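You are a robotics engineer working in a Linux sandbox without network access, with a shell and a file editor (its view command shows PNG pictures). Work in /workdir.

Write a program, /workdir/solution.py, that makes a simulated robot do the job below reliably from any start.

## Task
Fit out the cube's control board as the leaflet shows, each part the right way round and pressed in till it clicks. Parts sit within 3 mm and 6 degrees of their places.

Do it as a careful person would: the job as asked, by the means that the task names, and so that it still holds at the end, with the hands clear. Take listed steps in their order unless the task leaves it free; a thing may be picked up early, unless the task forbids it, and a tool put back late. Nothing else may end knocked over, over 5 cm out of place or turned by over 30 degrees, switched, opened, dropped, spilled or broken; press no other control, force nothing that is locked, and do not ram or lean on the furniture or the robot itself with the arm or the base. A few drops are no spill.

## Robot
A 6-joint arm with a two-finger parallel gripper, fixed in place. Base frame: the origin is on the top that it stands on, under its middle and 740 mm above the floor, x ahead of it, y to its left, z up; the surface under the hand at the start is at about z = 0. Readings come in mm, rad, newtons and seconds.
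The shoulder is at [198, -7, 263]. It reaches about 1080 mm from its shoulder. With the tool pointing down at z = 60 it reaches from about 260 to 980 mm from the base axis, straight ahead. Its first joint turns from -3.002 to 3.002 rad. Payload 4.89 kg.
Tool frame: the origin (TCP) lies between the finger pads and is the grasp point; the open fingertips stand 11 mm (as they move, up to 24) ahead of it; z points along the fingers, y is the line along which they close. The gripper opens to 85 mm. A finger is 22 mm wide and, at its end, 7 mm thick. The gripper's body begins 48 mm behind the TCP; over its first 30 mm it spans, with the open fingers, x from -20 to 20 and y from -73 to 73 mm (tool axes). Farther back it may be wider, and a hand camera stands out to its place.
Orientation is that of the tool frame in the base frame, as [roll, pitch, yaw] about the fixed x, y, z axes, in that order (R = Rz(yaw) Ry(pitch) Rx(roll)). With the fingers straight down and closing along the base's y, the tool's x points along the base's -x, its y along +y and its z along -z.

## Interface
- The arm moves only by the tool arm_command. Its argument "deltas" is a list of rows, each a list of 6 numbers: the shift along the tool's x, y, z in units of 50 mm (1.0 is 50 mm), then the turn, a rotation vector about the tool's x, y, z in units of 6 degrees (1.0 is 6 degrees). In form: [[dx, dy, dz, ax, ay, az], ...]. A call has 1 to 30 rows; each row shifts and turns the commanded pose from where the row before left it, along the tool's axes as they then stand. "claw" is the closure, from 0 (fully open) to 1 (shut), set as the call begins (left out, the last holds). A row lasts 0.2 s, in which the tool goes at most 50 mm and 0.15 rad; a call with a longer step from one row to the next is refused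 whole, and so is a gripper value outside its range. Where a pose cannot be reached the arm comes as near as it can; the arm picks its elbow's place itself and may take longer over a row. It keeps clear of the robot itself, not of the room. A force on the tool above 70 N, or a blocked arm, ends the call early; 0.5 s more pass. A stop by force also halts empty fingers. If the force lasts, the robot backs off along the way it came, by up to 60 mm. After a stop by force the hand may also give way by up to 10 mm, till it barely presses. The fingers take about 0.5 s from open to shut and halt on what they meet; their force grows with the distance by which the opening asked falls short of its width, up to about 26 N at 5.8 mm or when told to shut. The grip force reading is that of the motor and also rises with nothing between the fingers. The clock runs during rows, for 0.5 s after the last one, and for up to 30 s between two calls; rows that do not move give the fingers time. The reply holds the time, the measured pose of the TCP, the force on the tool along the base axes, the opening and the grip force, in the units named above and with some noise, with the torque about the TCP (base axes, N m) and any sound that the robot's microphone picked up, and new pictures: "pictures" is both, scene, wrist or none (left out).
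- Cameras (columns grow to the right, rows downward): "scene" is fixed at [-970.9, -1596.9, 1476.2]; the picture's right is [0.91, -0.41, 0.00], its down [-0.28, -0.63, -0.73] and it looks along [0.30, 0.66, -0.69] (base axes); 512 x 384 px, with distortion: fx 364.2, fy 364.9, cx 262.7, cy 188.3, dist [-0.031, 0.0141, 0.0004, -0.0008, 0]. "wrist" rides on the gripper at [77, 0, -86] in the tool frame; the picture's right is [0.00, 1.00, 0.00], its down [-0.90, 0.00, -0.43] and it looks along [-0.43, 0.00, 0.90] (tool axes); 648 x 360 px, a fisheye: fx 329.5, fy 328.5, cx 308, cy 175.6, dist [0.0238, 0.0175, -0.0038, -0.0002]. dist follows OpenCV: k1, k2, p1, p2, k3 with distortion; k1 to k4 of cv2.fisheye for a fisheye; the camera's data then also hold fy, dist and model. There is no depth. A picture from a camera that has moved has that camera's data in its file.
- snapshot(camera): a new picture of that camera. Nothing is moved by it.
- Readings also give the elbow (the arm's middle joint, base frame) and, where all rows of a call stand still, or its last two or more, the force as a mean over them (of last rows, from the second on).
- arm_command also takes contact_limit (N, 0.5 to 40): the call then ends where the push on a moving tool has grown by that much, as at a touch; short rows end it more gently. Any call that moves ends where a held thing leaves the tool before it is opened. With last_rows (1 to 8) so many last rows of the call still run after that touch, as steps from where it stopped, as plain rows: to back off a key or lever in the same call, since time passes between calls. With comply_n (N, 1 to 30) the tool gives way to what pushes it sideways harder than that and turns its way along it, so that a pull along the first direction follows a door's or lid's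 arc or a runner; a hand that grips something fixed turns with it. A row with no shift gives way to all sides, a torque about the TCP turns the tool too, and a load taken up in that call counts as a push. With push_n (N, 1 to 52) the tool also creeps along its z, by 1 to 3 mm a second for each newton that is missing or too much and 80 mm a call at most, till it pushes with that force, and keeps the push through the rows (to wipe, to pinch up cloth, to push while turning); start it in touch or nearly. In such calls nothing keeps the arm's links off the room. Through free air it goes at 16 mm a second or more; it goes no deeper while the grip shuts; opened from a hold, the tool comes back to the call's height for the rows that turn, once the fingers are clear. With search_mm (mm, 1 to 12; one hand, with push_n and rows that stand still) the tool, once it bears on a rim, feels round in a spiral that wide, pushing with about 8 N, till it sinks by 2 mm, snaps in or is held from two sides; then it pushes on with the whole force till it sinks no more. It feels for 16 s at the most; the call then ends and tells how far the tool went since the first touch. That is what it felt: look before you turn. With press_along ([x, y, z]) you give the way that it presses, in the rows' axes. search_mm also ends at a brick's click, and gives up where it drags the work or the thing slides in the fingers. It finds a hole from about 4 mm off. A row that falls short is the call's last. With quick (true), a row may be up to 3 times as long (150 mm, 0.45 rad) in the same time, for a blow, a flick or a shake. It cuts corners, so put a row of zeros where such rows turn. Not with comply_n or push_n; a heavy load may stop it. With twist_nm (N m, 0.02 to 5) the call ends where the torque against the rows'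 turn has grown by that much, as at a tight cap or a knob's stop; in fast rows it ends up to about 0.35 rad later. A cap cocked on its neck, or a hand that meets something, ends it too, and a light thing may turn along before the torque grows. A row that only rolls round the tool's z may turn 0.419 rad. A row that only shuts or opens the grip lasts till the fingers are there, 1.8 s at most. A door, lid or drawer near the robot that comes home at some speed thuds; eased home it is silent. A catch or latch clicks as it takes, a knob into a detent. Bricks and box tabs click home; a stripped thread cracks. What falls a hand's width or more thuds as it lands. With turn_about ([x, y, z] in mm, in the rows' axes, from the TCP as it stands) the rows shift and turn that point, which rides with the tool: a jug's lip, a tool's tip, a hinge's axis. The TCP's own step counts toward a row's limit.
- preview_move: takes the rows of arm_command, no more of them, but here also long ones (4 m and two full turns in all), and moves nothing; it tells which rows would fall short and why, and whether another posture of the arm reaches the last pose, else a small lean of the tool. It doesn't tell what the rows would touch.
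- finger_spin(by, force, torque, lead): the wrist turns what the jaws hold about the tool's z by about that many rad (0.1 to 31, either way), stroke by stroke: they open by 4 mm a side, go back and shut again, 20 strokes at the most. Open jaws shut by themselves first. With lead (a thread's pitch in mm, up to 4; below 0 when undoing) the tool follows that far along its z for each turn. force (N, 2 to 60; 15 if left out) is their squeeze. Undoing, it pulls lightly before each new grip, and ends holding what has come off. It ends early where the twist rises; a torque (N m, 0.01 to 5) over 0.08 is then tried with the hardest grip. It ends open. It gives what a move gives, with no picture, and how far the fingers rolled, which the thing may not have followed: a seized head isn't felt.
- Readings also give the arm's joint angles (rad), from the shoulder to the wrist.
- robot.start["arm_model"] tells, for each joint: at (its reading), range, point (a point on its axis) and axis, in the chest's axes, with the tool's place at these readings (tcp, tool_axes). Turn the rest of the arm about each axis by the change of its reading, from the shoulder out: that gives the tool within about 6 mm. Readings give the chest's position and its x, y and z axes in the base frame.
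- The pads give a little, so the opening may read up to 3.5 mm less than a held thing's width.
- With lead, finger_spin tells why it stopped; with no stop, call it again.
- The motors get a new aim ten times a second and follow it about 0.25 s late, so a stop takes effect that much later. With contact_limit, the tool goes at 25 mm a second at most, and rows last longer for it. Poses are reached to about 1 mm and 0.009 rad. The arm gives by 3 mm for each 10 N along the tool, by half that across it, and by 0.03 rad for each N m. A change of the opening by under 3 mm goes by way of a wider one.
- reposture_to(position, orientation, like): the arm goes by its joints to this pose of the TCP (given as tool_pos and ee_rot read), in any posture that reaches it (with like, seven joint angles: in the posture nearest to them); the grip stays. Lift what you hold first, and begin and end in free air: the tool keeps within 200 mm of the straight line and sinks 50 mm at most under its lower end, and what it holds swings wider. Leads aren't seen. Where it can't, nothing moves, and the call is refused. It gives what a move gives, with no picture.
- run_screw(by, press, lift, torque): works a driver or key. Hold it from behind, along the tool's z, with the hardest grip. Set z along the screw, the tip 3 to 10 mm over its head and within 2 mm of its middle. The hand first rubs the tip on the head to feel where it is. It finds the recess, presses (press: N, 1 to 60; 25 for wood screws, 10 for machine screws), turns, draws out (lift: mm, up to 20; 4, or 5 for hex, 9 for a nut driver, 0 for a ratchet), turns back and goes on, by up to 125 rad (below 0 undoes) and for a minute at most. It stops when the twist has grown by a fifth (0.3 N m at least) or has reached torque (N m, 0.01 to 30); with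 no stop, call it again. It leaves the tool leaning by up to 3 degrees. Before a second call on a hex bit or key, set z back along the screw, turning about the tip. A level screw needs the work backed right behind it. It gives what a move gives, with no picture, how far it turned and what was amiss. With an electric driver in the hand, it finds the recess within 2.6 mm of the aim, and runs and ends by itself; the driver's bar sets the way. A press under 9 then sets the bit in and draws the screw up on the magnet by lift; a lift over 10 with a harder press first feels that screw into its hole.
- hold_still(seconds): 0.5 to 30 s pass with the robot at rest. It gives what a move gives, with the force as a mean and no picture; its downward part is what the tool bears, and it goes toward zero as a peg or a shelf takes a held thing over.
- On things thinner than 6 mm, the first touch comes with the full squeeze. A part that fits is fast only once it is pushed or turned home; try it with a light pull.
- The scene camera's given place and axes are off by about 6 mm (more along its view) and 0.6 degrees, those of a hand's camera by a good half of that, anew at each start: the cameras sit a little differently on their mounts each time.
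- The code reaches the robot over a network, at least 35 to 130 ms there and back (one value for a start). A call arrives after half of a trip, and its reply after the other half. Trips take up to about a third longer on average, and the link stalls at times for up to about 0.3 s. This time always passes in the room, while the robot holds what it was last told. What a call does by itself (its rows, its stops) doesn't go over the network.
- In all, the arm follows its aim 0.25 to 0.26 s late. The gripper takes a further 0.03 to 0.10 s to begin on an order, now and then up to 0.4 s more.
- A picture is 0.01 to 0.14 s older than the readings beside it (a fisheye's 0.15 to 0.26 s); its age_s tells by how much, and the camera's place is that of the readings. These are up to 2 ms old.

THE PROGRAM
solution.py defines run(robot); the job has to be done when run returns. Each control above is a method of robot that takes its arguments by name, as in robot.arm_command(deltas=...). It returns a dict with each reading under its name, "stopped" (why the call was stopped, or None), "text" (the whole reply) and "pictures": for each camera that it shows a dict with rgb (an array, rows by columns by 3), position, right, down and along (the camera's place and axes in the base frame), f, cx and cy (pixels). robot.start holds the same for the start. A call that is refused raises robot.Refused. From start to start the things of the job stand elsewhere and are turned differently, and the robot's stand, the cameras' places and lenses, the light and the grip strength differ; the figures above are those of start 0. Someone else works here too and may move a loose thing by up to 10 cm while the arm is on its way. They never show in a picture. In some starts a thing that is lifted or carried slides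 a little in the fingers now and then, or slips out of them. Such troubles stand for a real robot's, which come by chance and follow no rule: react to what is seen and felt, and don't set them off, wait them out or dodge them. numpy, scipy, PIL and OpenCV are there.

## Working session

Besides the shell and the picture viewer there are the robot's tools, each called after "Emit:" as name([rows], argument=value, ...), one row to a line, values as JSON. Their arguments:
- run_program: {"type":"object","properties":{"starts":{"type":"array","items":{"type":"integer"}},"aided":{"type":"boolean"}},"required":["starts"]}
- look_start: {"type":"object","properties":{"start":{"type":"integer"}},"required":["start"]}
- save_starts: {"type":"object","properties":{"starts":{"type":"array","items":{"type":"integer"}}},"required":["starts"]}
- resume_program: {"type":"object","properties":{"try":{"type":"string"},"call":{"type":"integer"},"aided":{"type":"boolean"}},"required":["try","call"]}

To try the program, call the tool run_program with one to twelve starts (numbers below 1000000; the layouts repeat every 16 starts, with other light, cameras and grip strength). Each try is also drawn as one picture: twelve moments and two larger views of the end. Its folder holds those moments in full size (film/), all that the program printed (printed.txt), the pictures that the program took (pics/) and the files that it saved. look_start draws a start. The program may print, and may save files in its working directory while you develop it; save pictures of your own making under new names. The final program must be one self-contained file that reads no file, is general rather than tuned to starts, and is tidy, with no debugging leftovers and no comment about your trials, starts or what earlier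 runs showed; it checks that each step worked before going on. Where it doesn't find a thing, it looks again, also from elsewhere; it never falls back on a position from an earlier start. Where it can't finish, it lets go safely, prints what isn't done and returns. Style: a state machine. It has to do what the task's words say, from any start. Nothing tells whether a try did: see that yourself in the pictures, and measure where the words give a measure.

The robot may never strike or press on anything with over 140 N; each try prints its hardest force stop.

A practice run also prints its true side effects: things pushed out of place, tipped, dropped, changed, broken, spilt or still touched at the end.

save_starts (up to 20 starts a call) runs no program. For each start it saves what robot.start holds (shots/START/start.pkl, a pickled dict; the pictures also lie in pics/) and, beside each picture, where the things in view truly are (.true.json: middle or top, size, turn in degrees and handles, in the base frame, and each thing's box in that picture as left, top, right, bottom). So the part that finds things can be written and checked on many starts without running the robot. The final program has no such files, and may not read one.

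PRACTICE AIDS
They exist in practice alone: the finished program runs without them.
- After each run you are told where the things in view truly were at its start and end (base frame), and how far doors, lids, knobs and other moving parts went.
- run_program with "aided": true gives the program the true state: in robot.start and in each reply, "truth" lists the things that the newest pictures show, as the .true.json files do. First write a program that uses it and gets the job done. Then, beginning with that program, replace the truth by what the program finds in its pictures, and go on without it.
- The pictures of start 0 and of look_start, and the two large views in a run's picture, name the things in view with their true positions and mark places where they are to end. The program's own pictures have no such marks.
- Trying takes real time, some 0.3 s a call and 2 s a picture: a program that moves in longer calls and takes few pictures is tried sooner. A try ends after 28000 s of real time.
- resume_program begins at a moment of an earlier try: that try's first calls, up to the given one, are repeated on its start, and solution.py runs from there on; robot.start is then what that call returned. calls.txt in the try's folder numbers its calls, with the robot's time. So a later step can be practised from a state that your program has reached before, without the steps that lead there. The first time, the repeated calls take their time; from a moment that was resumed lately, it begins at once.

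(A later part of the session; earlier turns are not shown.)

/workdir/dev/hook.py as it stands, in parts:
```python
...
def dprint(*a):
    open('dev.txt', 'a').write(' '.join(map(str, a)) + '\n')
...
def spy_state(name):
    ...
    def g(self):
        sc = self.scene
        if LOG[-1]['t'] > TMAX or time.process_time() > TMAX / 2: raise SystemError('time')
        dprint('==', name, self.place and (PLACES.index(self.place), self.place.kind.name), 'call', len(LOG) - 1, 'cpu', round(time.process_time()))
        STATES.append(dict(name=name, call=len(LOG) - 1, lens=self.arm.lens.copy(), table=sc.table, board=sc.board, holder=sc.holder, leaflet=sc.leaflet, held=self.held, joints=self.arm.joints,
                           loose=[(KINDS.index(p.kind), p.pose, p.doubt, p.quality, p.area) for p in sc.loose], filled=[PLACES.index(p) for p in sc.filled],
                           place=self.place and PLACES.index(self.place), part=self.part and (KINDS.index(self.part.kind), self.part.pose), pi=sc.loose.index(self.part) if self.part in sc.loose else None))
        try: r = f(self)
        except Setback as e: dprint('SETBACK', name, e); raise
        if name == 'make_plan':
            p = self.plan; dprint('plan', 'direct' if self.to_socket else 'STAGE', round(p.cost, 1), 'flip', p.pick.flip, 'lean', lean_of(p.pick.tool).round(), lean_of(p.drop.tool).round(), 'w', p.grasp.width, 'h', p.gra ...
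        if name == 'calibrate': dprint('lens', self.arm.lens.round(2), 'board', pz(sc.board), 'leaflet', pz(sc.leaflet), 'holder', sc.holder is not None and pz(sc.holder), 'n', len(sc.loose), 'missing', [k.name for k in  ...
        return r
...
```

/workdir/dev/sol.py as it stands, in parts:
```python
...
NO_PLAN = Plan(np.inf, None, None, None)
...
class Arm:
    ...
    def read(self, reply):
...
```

```bash
cd /workdir && cat src/50_finding.py
```

```text
# ------------------------------------------------------------------------------ finding things

Place = namedtuple('Place', 'kind x y')
PLACES = [Place(kind, *place) for kind in KINDS for place in kind.places]


@dataclass(eq=False)
class Part:
    """A loose part as it was seen: how far its pose may be off, how well it fitted and what area it explained."""
    kind: Kind
    pose: np.ndarray
    doubt: float = 0.
    quality: float = 1.
    area: float = 0.
    jammed: bool = False

    @property
    def middle(self):
        return apply(self.pose, self.kind.shape.middle)

    def gap(self, point):
        return self.kind.shape.gaps(apply(inverse(self.pose), point))


class Scene:
    """What is known about where things are."""

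    def __init__(self):
        self.table = self.board = self.holder = self.leaflet = None
        self.loose, self.filled = [], set()

    def socket_pose(self, place, board=None):
        return (self.board if board is None else board) @ shifted(place.x, place.y, BOARD_TOP)

    def seated_pose(self, place):
        return self.socket_pose(place) @ shifted(z=place.kind.seat)

    def things(self, without=None):
        """Shape, pose and doubt of everything on the table."""
        things = [(BOARD, self.board, 0), (HOLDER, self.holder, .3), (LEAFLET, self.leaflet, 4)]
        things += [(part.kind.shape, part.pose, part.doubt) for part in self.loose if part is not without]
        things += [(place.kind.shape, self.seated_pose(place), .3) for place in self.filled if place is not without]
        return [thing for thing in things if thing[1] is not None]

    def on_table(self, points, margin=0.):
        return (abs(apply(inverse(self.table), points)[..., :2]) < TABLE_SIZE / 2 - margin).all(-1)

    def in_sight(self, picture, points):
        """Whether a picture shows these points of the table from well above, with no leaflet before them."""
        lines = picture.eye - points
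        seen = picture.shows(points) & self.on_table(points, -10) & (lines[..., 2] > .55 * length(lines))
        if self.leaflet is not None:
            eye, ends = apply(inverse(self.leaflet), picture.eye), apply(inverse(self.leaflet), points)
            crossing = eye + (ends - eye) * eye[1] / (eye[1] - ends[..., 1:2])
            seen &= (eye[1] * ends[..., 1] > 0) | (LEAFLET.gaps(crossing) > 12)
        return seen

    def room_round(self, part):
        return min([40] + [other.gap(part.middle) for other in self.loose if other is not part])

    def vacant(self, kind):
        return [place for place in PLACES if place.kind is kind and place not in self.filled]

    def missing(self, kind):
        return max(len(self.vacant(kind)) - sum(part.kind is kind for part in self.loose), 0)

    def beside(self, pose, shape, point):
        """How far a point lies outside the outline of the board or the holder."""
        return np.inf if pose is None else (abs(apply(inverse(pose), point)[:2]) - shape.high[0, :2]).max()

    def on_board(self, point, margin=0.):
        return self.beside(self.board, BOARD, point) < margin

    def lies_free(self, found, part):
        """Whether a part was clearly found on the bare table, with nothing that it could lean on."""
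        points = apply(found.pose, part.kind.points)
        return found.quality > .35 and points[:, 2].min() < 1 and all(
            shape.gaps(apply(inverse(pose), points)).min() > 1.5 for shape, pose, _ in self.things(part) if shape is not LEAFLET)

    def socket_holding(self, part):
        """The vacant place in whose socket a part stands, if there is one."""
        for place in self.vacant(part.kind):
            depth = part.pose[2, 3] - self.seated_pose(place)[2, 3]
            if depth < part.kind.travel - 1.5 and same_pose(part.kind, part.pose, shifted(z=depth) @ self.seated_pose(place), 2.5, 12):
                return place

    def levels(self, point):
        """The heights of the surfaces that a part near this point may rest on."""
        levels, covered = [], False
        for pose, shape, tops in ((self.holder, HOLDER, [HOLDER_TOP]), (self.board, BOARD, [BOARD_TOP, BOARD_TOP + 8])):
            outside = self.beside(pose, shape, point)
            levels += tops * int(outside < 8)
            covered |= outside < -12
        return levels if covered else [0.] + levels

    def explained(self, patch, without=None):
        """How well each pixel of a patch fits the table or one of the known things."""
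        result = patch.like('table')
        for shape, pose, doubt in self.things(without):
            offset = patch.axes @ (apply(pose, shape.middle) - patch.eye)
            if length(offset[:2]) > 1.42 * (patch.slopes[-1] * offset[2] + shape.radius):
                continue
            solids = patch.render(shape, pose)[0] // 3
            spread = np.ones((int(2 * (doubt + 1) / patch.step + 2 * patch.softness) | 1,) * 2)
            if shape not in (BOARD, HOLDER):
                result = np.maximum(result, cv2.dilate((solids >= 0).astype(F32), spread) * F32(.7))
                continue
            for paint in {solid.paint for solid in shape.solids}:
                painted = np.array([solid.paint == paint for solid in shape.solids] + [False], F32)
                result = np.maximum(result, cv2.dilate(painted[solids], spread) * patch.like(paint))
        return result


def best_placement(evidence, points, rectangles, yaws):
    """Where a pattern of rectangles (value, width, depth, x, y) best fits a map, and how well (1 at most)."""
    step = points[0, 1, 0] - points[0, 0, 0]
    reach = int(max(np.hypot(abs(x) + w / 2, abs(y) + d / 2) for _, w, d, x, y in rectangles) / step) + 1
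    along = np.arange(-reach, reach + 1) * step
    pattern = np.zeros((len(along),) * 2, F32)
    for value, width, depth, x, y in rectangles:
        cover = np.outer(*(np.clip((size / 2 - abs(along - at)) / step + .5, 0, 1) for size, at in ((depth, y), (width, x))))
        pattern += cover * (value - pattern)
    best = (-1, None)
    for yaw in yaws:
        kernel = cv2.warpAffine(pattern, cv2.getRotationMatrix2D((reach, reach), -float(yaw), 1), pattern.shape)
        _, score, _, (column, row) = cv2.minMaxLoc(cv2.filter2D(evidence.astype(F32), -1, kernel, borderType=cv2.BORDER_CONSTANT))
        if score > best[0]:
            best = (score, flat_pose(*points[row, column, :2], yaw))
    return best[1], best[0] / abs(pattern).sum()


def square(middle, reach, step, z):
    return grid(*(np.arange(-reach, reach + 1, step) + at for at in middle[:2]), z)


def find_table(data):
    """The table's pose in a picture of the fixed camera, with its y axis toward the wall."""
    points = square((0, 0), 1600, 10, 0)
    seen = (points - data['position']) @ np.c_[data['right'], data['down'], data['along']]
    slopes = seen[..., :2] / np.maximum(seen[..., 2:], 1)
    stretch = np.polyval([data['dist'][1], data['dist'][0], 1], length(slopes) ** 2)[..., None]
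    pixels = slopes * stretch * (data['f'], data['fy']) + (data['cx'], data['cy'])
    colours = cv2.remap(blur(data['rgb'], .8), pixels.astype(F32), None, cv2.INTER_LINEAR) + 3.
    blueness = np.log(colours[..., 2] / colours[..., 0])
    blue = np.clip((blueness - .04) / .14, 0, 1) * (blueness < 1.1) * (colours[..., 1] > colours[..., 0])
    pose, score = best_placement(blue, points, [(-1, *TABLE_SIZE + 120, 0, 0), (1, *TABLE_SIZE, 0, 0)], range(180))
    if score > .3:
        return pose @ turned('z', 0 if pose[:3, 1] @ pose[:3, 3] > 0 else 180)


BOARD_PATTERN = [(-1, 330, 210, 0, 0), (1, 290, 170, 0, 0)] + [
    (-2, *(high - low)[:2] + 1, *(high + low)[:2] / 2) for low, high in zip(BOARD.low[2:], BOARD.high[2:])]


def find_board(picture, near=None):
    """The board's rough pose in one picture, by its green and the pattern of its sockets, and how well it fits."""
    def search(points, yaws):
        colours, valid = picture.sample(points)
        red, blue, _ = shade_of(colours)
        return best_placement((2 * np.clip(-np.maximum(red, blue) / .1, 0, 1) - 1) * valid, points, BOARD_PATTERN, yaws)

    if near is None:
        near = search(square(picture.eye, 600, 4, BOARD_TOP + 3), range(0, 360, 3))[0]
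    return search(square(near[:3, 3], 230, 1.5, BOARD_TOP + 3), yaw_of(near) + np.arange(-3, 3.1, .5))


def table_map(scene, pictures, z, paint):
    """A map of the table at height z: -1 where a picture shows bare table, else how like the paint it looks."""
    points = square(scene.table[:3, 3], 730, 3, z)
    bare, painted, looks = np.zeros((3, *points.shape[:2]), F32)
    for picture in pictures:
        colours, valid = picture.sample(points)
        valid *= length(points - picture.eye) < 2 * picture.eye[2]
        bare = np.maximum(bare, likeness(colours, 'table') * valid)
        painted += likeness(colours, paint) * valid
        looks += valid
    return np.where(bare > .5, -1, painted / np.maximum(looks, 1)) * scene.on_table(points, 15), points


def find_leaflet(scene, pictures):
    evidence, points = table_map(scene, pictures, 0, 'white')
    pattern = [(-1, 470, 125, 0, 37.5), (.4, 420, 180, 0, 90), (1.5, 420, 40, 0, 20)]
    pose, score = best_placement(evidence, points, pattern, yaw_of(scene.table) + np.arange(-40, 40.1))
    if score > .3:
        return pose @ LEAFLET_LEAN


def find_holder(scene, pictures):
    evidence, points = table_map(scene, pictures, HOLDER_TOP, 'tray')
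    pose, score = best_placement(evidence, points, [(-.7, 148, 156, 0, 0), (1, 128, 136, 0, 0)], range(0, 180, 3))
    if score > .3:
        return pose


def misfit(shape, pose, patches):
    """How much of the patches' texture the shape leaves unexplained."""
    errors = [length(patch.image - patch.imitate(patch.render(shape, pose)[0])) for patch in patches]
    return sum((np.log1p((error / 12) ** 2) * patch.valid).sum() * patch.step ** 2 for error, patch in zip(errors, patches))


def fit_holder(rough, picture):
    """The holder's exact pose; its pockets tell which way round it is."""
    patches = [Patch(picture, apply(rough, HOLDER.middle), HOLDER.radius + 10, .6)]
    poses = [refine(HOLDER, rough @ turned('z', yaw), patches, (9, 9, 0, 0, 0, 5), slacks=(3, 3, 2, 2, 1, .5, .5))
             for yaw in range(0, 360, 90)]
    return min(poses, key=lambda pose: misfit(HOLDER, pose, patches))


def landmark(scene, place, board):
    """What stands at a place of the board: the part if it is in, else its socket."""
    pose = scene.socket_pose(place, board)
    return (place.kind.shape, pose @ shifted(z=place.kind.seat)) if place in scene.filled else (place.kind.socket, pose)


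def slide_on_green(picture, shape, pose):
    """The pose, up to 7 mm aside, in which a shape best matches what stands out from the board's green."""
    middle, greenness = apply(pose, shape.middle), np.array([-.5, 1, -.5], F32)
    patch = Patch(picture, middle, shape.radius + 9, .4)
    paints = np.array([PAINTS[solid.paint][0] for solid in shape.solids + BOARD.solids[:1]], F32)
    solids, reach, centre = patch.render(shape, pose)[0] // 3, 17, patch.size // 2
    pattern = blur((paints @ greenness)[solids], patch.softness)[reach:-reach, reach:-reach]
    column, row = cv2.minMaxLoc(cv2.matchTemplate(patch.image @ greenness, pattern, cv2.TM_CCOEFF_NORMED))[3]
    return shifted(*patch.on_level(centre + row - reach, centre + column - reach, middle[2]) - middle) @ pose


def sight_landmarks(scene, picture, board, rough, most=19, hidden=None):
    """The nearest landmarks in view, as rows of (point on the board, pixel, how clearly it shows)."""
    rows, eye = [], picture.eye
    for shape, pose in sorted((landmark(scene, place, board) for place in PLACES), key=lambda mark: length(mark[1][:3, 3] - eye)):
        line = apply(pose, shape.middle) - eye
        covered = hidden and length(unit(line) - unit(hidden.middle - eye)) < (
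            hidden.kind.shape.radius / length(hidden.middle - eye) + .6 * shape.radius / length(line))
        if len(rows) == most or covered or unit(line)[2] > -.5 or picture.shows(apply(pose, shape.corners)).mean() < .9:
            continue
        found = slide_on_green(picture, shape, pose) if rough else pose
        patch, axes = fine_patch(picture, shape, found), np.eye(4)
        axes[:3, :3] = patch.axes.T
        found = refine(shape, found, [patch], (4, 4, 0, 0, 0, 0), axes, (.8, .4, .2, .15))
        rows.append((*apply(inverse(board) @ pose, shape.middle), *picture.project(apply(found, shape.middle)),
                     patch.clarity(shape, found)))
    return np.reshape(rows, (-1, 6))


LENS_PLAY = np.array([4, 4, 4, .5, .5, .5, .3, .4, .4, .05])


def solve_board(pictures, sightings, board, calibrate=False):
    """The board's pose that fits the sightings, and the share of them that agree. May set the lens too."""
    def errors(values):
        return np.vstack([picture.project(apply(flat_pose(*values[:3]), rows[:, :3]), values[3:] if calibrate else None) - rows[:, 3:5]
                          for picture, rows in zip(pictures, sightings)])

    lens = pictures[0].lens if calibrate else []
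    values = least_squares(lambda v: np.r_[errors(v).ravel(), .5 * v[3:] / LENS_PLAY[:len(lens)]],
                           np.r_[board[:2, 3], yaw_of(board), lens], loss='soft_l1', f_scale=.4).x
    lens[:] = values[3:]
    agreeing = (length(errors(values)) < 1.8) & (np.vstack(sightings)[:, 5] > .6)
    return flat_pose(*values[:3]), agreeing.sum() / max(len(agreeing), 3)


def calibrate_lens(scene, pictures):
    """Sets the lens by close pictures of the board. Returns the board's exact pose, or None if they don't agree."""
    boards, lens, share = [find_board(picture, scene.board)[0] for picture in pictures], pictures[0].lens, 0
    for _ in range(8):
        sightings = [sight_landmarks(scene, picture, board, rough=share < .9) for picture, board in zip(pictures, boards)]
        if sum(map(len, sightings)) < 12:
            break
        before = lens.copy()
        board, share = solve_board(pictures, sightings, boards[-1], calibrate=True)
        if share > .85 and abs(lens - before).max() < .1:
            return board
        boards = [board] * len(pictures)
    lens[:] = 0


def track_board(scene, picture, board, hidden=None, rough=False):
    """The exact pose of a board that is about here, or None if the picture doesn't show it so."""
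    for roughly in (True, True, False) if rough else (False,):
        sightings = sight_landmarks(scene, picture, board, roughly, 19 if rough else 8, hidden)
        if len(sightings) < 2:
            return None
        board, share = solve_board([picture], [sightings], board)
    return board if share > .6 else None


class Evidence:
    """For each paint, how much each pixel of a patch speaks for it rather than for what is known to be there."""

    def __init__(self, patch, ground):
        self.patch, self.ground, self.maps = patch, ground, {}

    def map(self, paint):
        if paint not in self.maps:
            self.maps[paint] = (self.patch.like(paint) - .8 * self.ground - .15) * self.patch.valid
        return self.maps[paint]

    def masks(self, shape, pose):
        solids = self.patch.render(shape, pose)[0] // 3
        return {paint: np.array([solid.paint == paint for solid in shape.solids] + [False], F32)[solids]
                for paint in {solid.paint for solid in shape.solids}}

    def judge(self, shape, pose):
        """The area (mm2) that the shape explains, and how well it fits, from below 0 to about 0.8."""
        masks = self.masks(shape, pose)
        inside = sum(masks.values())
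        near, far = (cv2.dilate(inside, np.ones((int(3 * self.patch.softness + mm / self.patch.step) | 1,) * 2)) for mm in (1, 7))
        rim = (far - near) * self.patch.valid
        spill = (np.maximum(self.map(shape.solids[0].paint), 0) * rim).sum() / max(rim.sum(), 1)
        total = sum((mask * self.map(paint)).sum() for paint, mask in masks.items())
        return total * self.patch.step ** 2, total / max((inside * (self.patch.valid + 1) / 2).sum(), 1) - spill

    def slide(self, shape, pose):
        """The best score that the shape gets when slid about on its level, and the pose that gets it."""
        masks = self.masks(shape, pose)
        left, top, width, height = cv2.boundingRect((sum(masks.values()) > 0).astype(np.uint8))
        scores = sum(cv2.matchTemplate(self.map(paint), mask[top:top + height, left:left + width], cv2.TM_CCORR)
                     for paint, mask in masks.items())
        _, score, _, (column, row) = cv2.minMaxLoc(scores)
        middle, centre = apply(pose, shape.middle), self.patch.size // 2
        pixel = np.clip((centre + row - top, centre + column - left), 0, self.patch.size - 1)
        return score, shifted(*self.patch.on_level(*pixel, middle[2]) - middle) @ pose


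ON_LEVEL, ANYHOW = (4, 4, 0, 0, 0, 10), (4, 4, 3, 12, 12, 12)


def same_pose(kind, a, b, distance, degrees):
    apart = length(apply(a, kind.shape.middle) - apply(b, kind.shape.middle))
    if kind.body.round:
        return apart < distance and a[:3, 2] @ b[:3, 2] > np.cos(np.radians(degrees))
    return apart < distance and min(angle_between(a @ turn, b) for turn in kind.turns) < degrees


def doubt_from(picture, point):
    return (length(point - picture.eye) / 250) ** 2


def distinct(kind, poses, count, distance, degrees):
    kept = []
    for pose in poses:
        if len(kept) < count and not any(same_pose(kind, pose, other, distance, degrees) for other in kept):
            kept.append(pose)
    return kept


def best_few(kind, trials, count):
    return distinct(kind, [pose for _, pose in sorted(trials, key=lambda trial: -trial[0])], count, 5, 35)


def guess_poses(scene, kind, picture, point, reach, count, without=None, fineness=18):
    """The best few different ways in which a part of this kind could rest on a level near a point."""
    patch = Patch(picture, point, kind.shape.radius + reach, kind.shape.radius / fineness)
    evidence, trials = Evidence(patch, scene.explained(patch, without)), []
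    for level, rest in itertools.product(scene.levels(point), kind.rests):
        x, y, _ = patch.on_level(patch.size // 2, patch.size // 2, level + apply(rest, kind.shape.middle)[2])
        yaws = np.arange(0, 360 / len(kind.turns) if abs(rest[2, 2]) > .99 else 360, 270 / fineness)
        trials += [evidence.slide(kind.shape, shifted(x, y, level) @ turned('z', yaw) @ rest) for yaw in yaws]
    return best_few(kind, trials, count)


def guess_tumbled(scene, part, point, pictures, count):
    """The best few poses near a point, at any height and tilt, by pictures from several sides."""
    shape, trials = part.kind.shape, []
    patches = [Patch(picture, point, shape.radius + 14, shape.radius / 16) for picture in pictures]
    evidences = [Evidence(patch, scene.explained(patch, part)) for patch in patches]
    eyes = np.array([patch.eye for patch in patches])
    for turn in Rotation.from_quat(np.random.default_rng(0).normal(size=(1000, 4))).as_rotvec():
        pose = twisted(point, turn) @ shifted(*-shape.middle)
        scores, poses = zip(*(evidence.slide(shape, pose) for evidence in evidences))
        rays = apply_each(np.array(poses), shape.middle[None]) - eyes[:, None]
        across = np.eye(3) - rays.swapaxes(1, 2) @ rays / length(rays)[..., None] ** 2
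        middle = np.linalg.solve(across.sum(0) + 1e-3 * np.eye(3), (across @ eyes[..., None]).sum(0)[:, 0] + 1e-3 * point)
        agreement = np.maximum(1 - length((across @ (eyes - middle)[..., None])[..., 0]) / shape.radius, 0)
        trials.append((agreement @ scores, shifted(*middle - point) @ pose))
    return best_few(part.kind, trials, count)


def best_match(scene, kind, pictures, poses, without=None, play=ON_LEVEL):
    """Fits each of the poses to the pictures and returns the one that explains them best."""
    shape, middle = kind.shape, apply(poses[0], kind.shape.middle)
    patches = [Patch(picture, middle, shape.radius + 8, max(length(middle - picture.eye) / 750, shape.radius / 100))
               for picture in pictures]
    evidences = [Evidence(patch, scene.explained(patch, without)) for patch in patches]
    matches = []
    for pose in poses:
        for _ in range(1 if play is ON_LEVEL else 3):
            pose = refine(shape, pose, patches, play)
        areas, qualities = zip(*(evidence.judge(shape, pose) for evidence in evidences))
        matches.append(Part(kind, pose, doubt_from(pictures[-1], middle), np.mean(qualities), np.mean(areas)))
    return max(matches, key=lambda match: match.area - .3 * misfit(shape, match.pose, patches) / len(patches))


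RELAY_PRINT = [(-.5, 18, 10, 0, 0), (1, 13.8, 2.6, 0, 2)] + [  # the maker's name, and under it four words
    (1, width, 2.6, x, -2.3) for width, x in ((3.6, -6.3), (2.2, -1.8), (3.6, 2.8), (2.4, 6.8))]


def read_relay(pose, pictures):
    """An upright relay's pose, turned round if the print on its top says so."""
    points, lead = square((0, 0), 12, .2, RELAY.crown[2]), 0
    top = (abs(points[..., :2]) < (9, 6)).all(-1).astype(F32)
    for picture in pictures:
        colours, valid = picture.sample(apply(pose, points))
        ink = (colours - local_mean(colours, top, 14)).sum(-1) * top * valid
        lead += np.subtract(*(best_placement(ink, points, RELAY_PRINT, [yaw])[1] for yaw in (0, 180)))
    return pose @ turned('z', 180 * (lead < 0))


def locate_part(scene, part, pictures):
    """How a part really lies, by close pictures of where it is thought to be."""
    kind = part.kind
    guesses = guess_poses(scene, kind, pictures[-1], part.middle, 12, 3, part)
    if len(pictures) > 1:
        guesses = guess_poses(scene, kind, pictures[-2], part.middle, 12, 2, part) + guesses
    found = best_match(scene, kind, pictures, distinct(kind, guesses, 5, 3, 20), part)
    found = best_match(scene, kind, pictures, [found.pose, found.pose @ turned('z', 180)], part)
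    if len(pictures) > 1 and not scene.lies_free(found, part):
        guesses = guess_tumbled(scene, part, found.middle, pictures, 5) + [found.pose, part.pose]
        tumbled = best_match(scene, kind, pictures, distinct(kind, guesses, 7, 2, 12), part, ANYHOW)
        tumbled = best_match(scene, kind, pictures, [tumbled.pose, tumbled.pose @ turned('z', 180)], part, ANYHOW)
        if not same_pose(kind, tumbled.pose, found.pose, 1, 5):
            found = tumbled
    if kind is RELAY and found.pose[2, 2] > .8:
        found.pose = read_relay(found.pose, pictures)
    found.pose = min((found.pose @ turn for turn in kind.turns), key=lambda pose: angle_between(pose, part.pose))
    return found


def between_pads(kind, held):
    """A part's pose in the tool frame once the fingers have squared and centred it."""
    centre = apply(held, kind.shape.corners[0].mean(0))
    closing = unit(held[1, :3] * (1, 1, 0)) if kind.body.round else held[1, :3].round()
    return twisted(centre * (1, 0, 1), np.cross(held[:3, :3] @ closing, (0, 1, 0))) @ shifted(*-centre) @ held


def slide_in_hand(kind, held, picture):
    """How far a part has slid down in the fingers since it was held like this."""
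    pose = picture.tool @ held
    patches = [fine_patch(picture, kind.shape, pose)]
    return min(np.arange(0, 7.1, .5), key=lambda slide: misfit(kind.shape, shifted(z=-slide) @ pose, patches) * (1 + .035 * slide))


def stands_in_socket(scene, place, picture):
    shape, expected = place.kind.shape, shifted(z=2) @ scene.seated_pose(place)
    patch = fine_patch(picture, shape, expected)
    pose = refine(shape, expected, [patch], (.5, .5, 2, 0, 0, 0))
    return misfit(shape, pose, [patch]) < misfit(place.kind.socket, scene.socket_pose(place), [patch])


def still_there(scene, part, picture, within):
    """Whether a picture shows the part this near to where it was."""
    shape = part.kind.shape
    patch = Patch(picture, part.middle, shape.radius + 6, shape.radius / 25)
    evidence = Evidence(patch, scene.explained(patch, part))
    pose = evidence.slide(shape, part.pose)[1]
    return evidence.judge(shape, pose)[1] > -.1 and length(np.cross((pose - part.pose)[:3, 3], patch.axes[2])) < within


def recheck_parts(scene, picture, but=None):
    """Forgets the loose parts that a picture shows to be gone, and refits those that it shows better than before."""
    for part in list(scene.loose):
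        kind, doubt = part.kind, doubt_from(picture, part.middle)
        if part is but or doubt > 4 or scene.in_sight(picture, apply(part.pose, kind.shape.corners[0])).mean() < .8:
            continue
        if doubt < .5 * part.doubt or not still_there(scene, part, picture, 2 + doubt + part.doubt):
            found = best_match(scene, kind, [picture], guess_poses(scene, kind, picture, part.middle, 8, 2, part, 12), part)
            part.pose, part.doubt, part.quality, part.area = found.pose, doubt, found.quality, found.area
        if part.quality < .2 or not scene.vacant(kind):
            scene.loose.remove(part)


def spot_parts(scene, picture, lost=None):
    """Adds the parts that a picture shows where nothing was known to be; on the board, only those of the lost kind."""
    height = picture.eye[2]
    patch = Patch(picture, picture.eye * (1, 1, 0) + 10 * UP, 1.5 * height, height / 220)
    strange = ((scene.explained(patch) < .4) * patch.valid).astype(np.uint8)
    _, blobs = cv2.connectedComponents(cv2.morphologyEx(strange, cv2.MORPH_OPEN, np.ones((3, 3))))
    sizes = np.bincount(blobs.ravel()) * patch.step ** 2
    strange = ((sizes > 90) & (sizes < 9000))[blobs] & (blobs > 0)
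    found = []
    for kind in KINDS:
        width = kind.shape.radius / 2.2 / patch.step
        looks = np.maximum(patch.like(kind.body.paint), patch.like('charcoal') * (kind is DISPLAY))
        density = blur(looks * strange, width)
        peaks = np.argwhere((density == cv2.dilate(density, np.ones((int(3 * width) | 1,) * 2))) & (density > .17))
        for row, column in sorted(peaks, key=lambda peak: -density[tuple(peak)])[:2 * len(scene.vacant(kind))]:
            point = patch.on_level(row, column, 10)
            if scene.in_sight(picture, point) and (kind is lost or not scene.on_board(point)):
                found.append(best_match(scene, kind, [picture], guess_poses(scene, kind, picture, point, 14, 2, fineness=10)))
    for part in sorted(found, key=lambda part: -part.area):
        rivals = [other for other in scene.loose if min(part.gap(other.middle), other.gap(part.middle)) < 2 + part.doubt]
        if part.quality > .3 and all(other.area < part.area for other in rivals):
            scene.loose = [other for other in scene.loose if other not in rivals] + [part]
```

```bash
cd /workdir && python - <<'E'
s=open('dev/hook.py').read()
s=s.replace("        if name == 'make_plan':\n","        if name == 'make_plan' and self.plan is NO_PLAN: dprint('plan NONE')\n        elif name == 'make_plan':\n")
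open('dev/hook.py','w').write(s)
E
cat dev/ev.sh; cat dev/rv.py; cat dev/t_plan.py; sh dev/ev.sh 016 | cut -c1-170 | head -120
```

```text
#!/bin/sh
# ev.sh RUN : setbacks with the state line and last locate before them
awk '/^== /{s=$0} /locate_part/{l=$0} /^plan/{p=$0} /^    [0-9]/{c=$1} /^SETBACK/{sub(/^== [a-z_]* /,"",s); sub(/ call.*/,"",s); sub(/^SETBACK /,""); sub(/ *locate_part/,"",l); print c, s, substr($0,1,70), (($1=="pick"||$1=="look"||$1=="make_plan")?l:"")}' /workdir/runs/$1/dev.txt
from dv import *
class Run:
    def __init__(s,name):
        s.dir=(glob.glob(f'/workdir/runs/{name}') or glob.glob(f'/workdir/runs/{name}*'))[0]; s.L=pickle.load(open(s.dir+'/log.pkl','rb')); s.S=pickle.load(open(s.dir+'/states.pkl','rb')); s.lens=s.S[-1]['lens']
    def pic(s,i):
        o=s.L[i]; d=o['pictures']['wrist']; return Picture(dict(d,rgb=cv2.imdecode(d['png'],1)),s.lens,toolof(o),np.delete(o['joint angles'],2),o['grip_width'])
    def state(s,call,name=None): return [t for t in s.S if t['call']<=call and name in(None,t['name'])][-1]
    def scene(s,t):
        if isinstance(t,int): t=s.state(t)
        sc=Scene(); sc.table,sc.board,sc.holder,sc.leaflet=[t[k] for k in('table','board','holder','leaflet')]
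        sc.loose=[Part(KINDS[k],*r) for k,*r in t['loose']]; sc.filled={PLACES[i] for i in t['filled']}
        part=sc.loose[t['pi']] if t['pi'] is not None else t['part'] and Part(KINDS[t['part'][0]],t['part'][1])
        return sc,part,None if t['place'] is None else PLACES[t['place']]
    def pics(s,*names):
        """(state, next state, call) for each picture taken in such states"""
        return [(a,b,i) for a,b in zip(s.S,s.S[1:]) if a['name'] in names for i in range(a['call']+1,b['call']+1) if 'wrist' in s.L[i]['pictures']]
    def truth(s,i,kind,near):
        T=[t for t in s.L[i].get('truth',[]) if NAMES.get(t['name']) is kind and length(np.array(t['centre'])-near)<25]
        return T and (T[0]['centre'],T[0]['yaw'],T[0]['tilt'])
def crop(p,shape,pose,size=160,text='',r=8,edges=True):
    q=Patch(p,apply(pose,shape.middle),shape.radius+r,(shape.radius+r)/size*2)
    return overlay(shape,pose if edges else shifted(0,0,-9999),q,size,text)
from t_spot import *
def true_scene(s):
    sc=Scene(); sc.table,sc.board,sc.leaflet,sc.holder,F=pickle.load(open(f'/workdir/dev/found{s}.pkl','rb'))
    tr={t['name']:flat_pose(*t['centre'][:2],t['yaw']) for t in TR[str(s)]}
    sc.board=tr['board']; sc.holder=tr.get('holder',flat_pose(*sc.holder[:2,3],yaw_of(sc.table)))
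    if 'leaflet' in tr: sc.leaflet=tr['leaflet']@shifted(0,-96.5)@LEAFLET_LEAN
    sc.loose=[Part(*truepose(t),.5) for t in TR[str(s)] if t['name'] in SN]
    for k,T in F:
        p=Part(KINDS[k],T,.5)
        if sc.missing(p.kind) and all(length(p.middle-o.middle)>18 for o in sc.loose): sc.loose.append(p)
    return sc
if __name__=='__main__':
  for s in map(int,sys.argv[1:]):
    sc=true_scene(s); q=joints_for(toolof(load(f'00[78]_start{s}')[0]),1); out=[]; T0=time.time()
    def go(room,tool,flip,hand,tag):
        global q
        g=joints_for(tool,flip); room.joints=q; r=room.route(g,hand); q=g
        return f' NOROUTE-{tag}' if r is None else (f' {tag}{len(r)}' if len(r)>70 else '')
    for place in PLACES:
        parts=[p for p in sc.loose if p.kind is place.kind]; txt=place.kind.name[:3]
        if not parts: out.append(txt+' none'); continue
        part=parts[0]
        for n in range(3):
            t0=time.time(); room=Room(sc,q,part); r=room.route_to_best(*room.close_views(part.middle,part.kind.shape.radius,175),hand_outline(85))
            if r is None: txt+=' NOVIEW'
            else:
                e=(r[-1]@CAMERA)[:3,3]; q=min((joints_for(r[-1],f) for f in FLIPS),key=lambda j:room.pose_costs(r[-1][None],np.sign(j[4]),85,-8)[0] if np.isfinite(j).all() else np.inf)
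                if length(e-part.middle)>180: txt+=f' v{length(e-part.middle):.0f}'
            room=Room(sc,q,part); plan,final=plan_transfer(room,part,place)
            if plan.cost==np.inf: txt+=f' NOPLAN {time.time()-t0:.0f}s'; break
            txt+=go(room,shifted(*plan.pick.way[0])@plan.pick.tool,plan.pick.flip,hand_outline(plan.pick.opening),'a')
            txt+=go(room,shifted(*plan.drop.way[0])@plan.drop.tool,plan.pick.flip,np.vstack([hand_outline(plan.grasp.width),apply(inverse(plan.grasp.tool),part.kind.points)]),'c')
            dt=time.time()-t0; end=plan.drop.tool@inverse(plan.grasp.tool)
            txt+=f' {"" if final else "S"}{plan.cost:.1f}'+('B' if plan.pick.flip<0 else '')+(f'({lean_of(plan.pick.tool):.0f}/{lean_of(plan.drop.tool):.0f})' if lean_of(plan.pick.tool)>1 else '')+('p' if final and end[2,3]>sc.seated_pose(place)[2,3]+1 else '')+(f' {dt:.0f}s' if dt>8 else '')
            if final: break
            part.pose=end
        sc.loose.remove(part); a=plan_press(Room(sc,q),place); sc.filled.add(place)
        if a.cost>2.5: txt+=f' press{a.cost:.1f}'
        out.append(txt)
    print(s,round(time.time()-T0),' | '.join(out),flush=True)awk: fatal: cannot open file `/workdir/runs/016/dev.txt' for reading: No such file or directory
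```

```bash
cd /workdir && for s in 2 3 7 8 9 11 12 13 14 15; do echo "#### $s"; sh dev/ev.sh 016_start$s | cut -c1-190; tail -n 4 runs/016_start$s/dev.txt | cut -c1-150; done
```

```text
#### 2
69 (2, 'regulator') insert the regulator does not enter its socket 
175 (8, 'fuse') carry the part has slid too far in the fingers 
214 (9, 'fuse') release the fuse does not stand in its socket 
282 (12, 'green block') carry the part has left the fingers 
283 (12, 'green block') recover stopped in row 2: the held thing left the tool; the commanded  
356 (13, 'green block') search no green block is to be seen 
389 (13, 'green block') search no green block is to be seen 
   stands_in_socket True
   stands_in_socket True
== finish None call 480 cpu 268
PRINT Not fitted: green block
#### 3
== look (3, 'display') call 54 cpu 46
    55 211.1 21  [684.2, -302.4, 107.5] [0.28, -0.16, 0.0] w 85.4 PIC   
   locate_part ([685.4, -347.6, 7.5], 139.4, 'tilt', 0, 'q', 0.69, 1)
== make_plan (3, 'display') call 55 cpu 47
#### 7
152 (9, 'fuse') pick stopped in row 2: the force on the tool passed its limit at 70 N   ([226.7, 100.6, 2.1], -32.4, 'tilt', 86, 'q', 0.7, 2)
174 (10, 'fuse') pick stopped in row 2: the force on the tool passed its limit at 70 N   ([233.0, 95.8, 2.1], -33.8, 'tilt', 86, 'q', 0.69, 2)
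180 (10, 'fuse') pick stopped in row 2: the force on the tool passed its limit at 70 N   ([241.7, 109.6, 2.1], -35.5, 'tilt', 86, 'q', 0.7, 2)
== look (10, 'fuse') call 182 cpu 100
    183 615.5 25  [224.9, 160.6, 97.8] [0.15, 0.16, -0.08] w 85.3 PIC   
   locate_part ([259.7, 130.6, 2.1], 157.8, 'tilt', 86, 'q', 0.67, 2)
== make_plan (10, 'fuse') call 183 cpu 101
#### 8
167 (10, 'fuse') pick stopped in row 1: the force on the tool passed its limit at 70 N   ([195.0, -80.8, 2.1], 115.3, 'tilt', 86, 'q', 0.69, 2)
   stands_in_socket True
   stands_in_socket True
== finish None call 311 cpu 231
PRINT The board is fitted out.
#### 9
== look (0, 'processor') call 12 cpu 32
    13 88.0 24  [254.1, -37.3, 100.6] [-0.59, 0.24, 0.2] w 85.3 PIC   
   locate_part ([196.0, -22.1, 7.1], 63.4, 'tilt', 180, 'q', 0.65, 1)
== make_plan (0, 'processor') call 13 cpu 33
#### 11
58 (2, 'regulator') insert the regulator does not enter its socket 
103 (4, 'radio') pick the fingers did not close on the part  ([278.1, 250.6, 7.2], -87.9, 'tilt', 0, 'q', 0.65, 2)
105 (4, 'radio') look the radio is not where it was seen  ([297.4, 245.2, 11.8], 43.4, 'tilt', 75, 'q', -0.89, 1)
149 (7, 'driver') look the driver is not where it was seen  ([542.0, 243.6, 12.5], -43.6, 'tilt', 0, 'q', 0.12, 1)
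151 (7, 'driver') look the driver is not where it was seen  ([542.1, 243.3, 12.5], -43.6, 'tilt', 0, 'q', 0.09, 1)
153 (7, 'driver') look the driver is not where it was seen  ([541.7, 243.4, 12.5], -43.8, 'tilt', 0, 'q', 0.12, 1)
155 (7, 'driver') look the driver is not where it was seen  ([542.2, 243.6, 12.5], -43.5, 'tilt', 0, 'q', 0.12, 1)
157 (7, 'driver') look the driver is not where it was seen  ([541.7, 243.4, 12.5], -43.7, 'tilt', 0, 'q', 0.1, 1)
159 (7, 'driver') look the driver is not where it was seen  ([541.9, 243.5, 12.5], -43.6, 'tilt', 0, 'q', 0.13, 1)
161 (7, 'driver') look the driver is not where it was seen  ([542.0, 243.4, 12.5], -43.6, 'tilt', 0, 'q', 0.11, 1)
163 (7, 'driver') look the driver is not where it was seen  ([542.2, 243.4, 12.5], -43.6, 'tilt', 0, 'q', 0.12, 1)
210 (10, 'fuse') carry the part has slid too far in the fingers 
237 (10, 'fuse') press the fuse does not click home 
288 (12, 'green block') carry the socket cannot be reached with the part held like this 
373 (15, 'orange block') carry the socket cannot be reached with the part held like this 
   stands_in_socket True
   stands_in_socket True
== finish None call 445 cpu 261
PRINT Not fitted: driver
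#### 12
141 (9, 'fuse') carry the part has slid too far in the fingers 
   stands_in_socket True
   stands_in_socket True
== finish None call 343 cpu 176
PRINT The board is fitted out.
#### 13
== look (13, 'green block') call 240 cpu 119
    241 755.3 30  [923.2, -203.1, 102.8] [-0.16, 0.09, -0.25] w 85.2 PIC   
   locate_part ([971.5, -200.2, 6.9], 86.5, 'tilt', 90, 'q', 0.77, 1)
== make_plan (13, 'green block') call 241 cpu 120
#### 14
34 (1, 'gyro') carry stopped in row 28: the held thing left the tool; the commanded p 
53 (2, 'regulator') look there is no free way to a place to look from  ([202.7, -461.3, 10.6], -33.2, 'tilt', 26, 'q', 0.67, 4)
53 (2, 'regulator') look there is no free way to a place to look from  ([202.7, -461.3, 10.6], -33.2, 'tilt', 26, 'q', 0.67, 4)
53 (2, 'regulator') look there is no free way to a place to look from  ([202.7, -461.3, 10.6], -33.2, 'tilt', 26, 'q', 0.67, 4)
53 (2, 'regulator') look there is no free way to a place to look from  ([202.7, -461.3, 10.6], -33.2, 'tilt', 26, 'q', 0.67, 4)
53 (2, 'regulator') look there is no free way to a place to look from  ([202.7, -461.3, 10.6], -33.2, 'tilt', 26, 'q', 0.67, 4)
53 (2, 'regulator') look there is no free way to a place to look from  ([202.7, -461.3, 10.6], -33.2, 'tilt', 26, 'q', 0.67, 4)
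53 (2, 'regulator') look there is no free way to a place to look from  ([202.7, -461.3, 10.6], -33.2, 'tilt', 26, 'q', 0.67, 4)
53 (2, 'regulator') look there is no free way to a place to look from  ([202.7, -461.3, 10.6], -33.2, 'tilt', 26, 'q', 0.67, 4)
53 (3, 'display') look there is no free way to a place to look from  ([202.7, -461.3, 10.6], -33.2, 'tilt', 26, 'q', 0.67, 4)
53 (3, 'display') look there is no free way to a place to look from  ([202.7, -461.3, 10.6], -33.2, 'tilt', 26, 'q', 0.67, 4)
53 (3, 'display') look there is no free way to a place to look from  ([202.7, -461.3, 10.6], -33.2, 'tilt', 26, 'q', 0.67, 4)
53 (3, 'display') look there is no free way to a place to look from  ([202.7, -461.3, 10.6], -33.2, 'tilt', 26, 'q', 0.67, 4)
53 (3, 'display') look there is no free way to a place to look from  ([202.7, -461.3, 10.6], -33.2, 'tilt', 26, 'q', 0.67, 4)
53 (3, 'display') look there is no free way to a place to look from  ([202.7, -461.3, 10.6], -33.2, 'tilt', 26, 'q', 0.67, 4)
53 (3, 'display') look there is no free way to a place to look from  ([202.7, -461.3, 10.6], -33.2, 'tilt', 26, 'q', 0.67, 4)
53 (3, 'display') look there is no free way to a place to look from  ([202.7, -461.3, 10.6], -33.2, 'tilt', 26, 'q', 0.67, 4)
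86 (6, 'driver') pick stopped in row 4: the held thing left the tool; the commanded pos  ([519.6, -178.3, 12.5], 76.2, 'tilt', 0, 'q', 0.5, 2)
135 (8, 'fuse') carry stopped in row 9: the held thing left the tool; the commanded po 
== look (10, 'fuse') call 185 cpu 412
    186 724.5 8  [183.7, -429.9, 67.3] [-0.51, 0.04, 0.07] w 85.0 PIC   
   locate_part ([191.2, -425.0, 2.1], 177.4, 'tilt', 86, 'q', 0.67, 1)
== make_plan (10, 'fuse') call 186 cpu 413
#### 15
    16 116.9 28  [76.6, -321.9, 88.9] [0.4, -0.5, 0.6] w 45.7    
    17 118.1 3  [69.0, -294.9, 79.8] [-0.29, 0.7, -0.52] w 45.7 PIC   
   locate_part ([84.8, -236.3, 7.1], -23.5, 'tilt', 180, 'q', 0.63, 2)
== make_plan (0, 'processor') call 17 cpu 42
```

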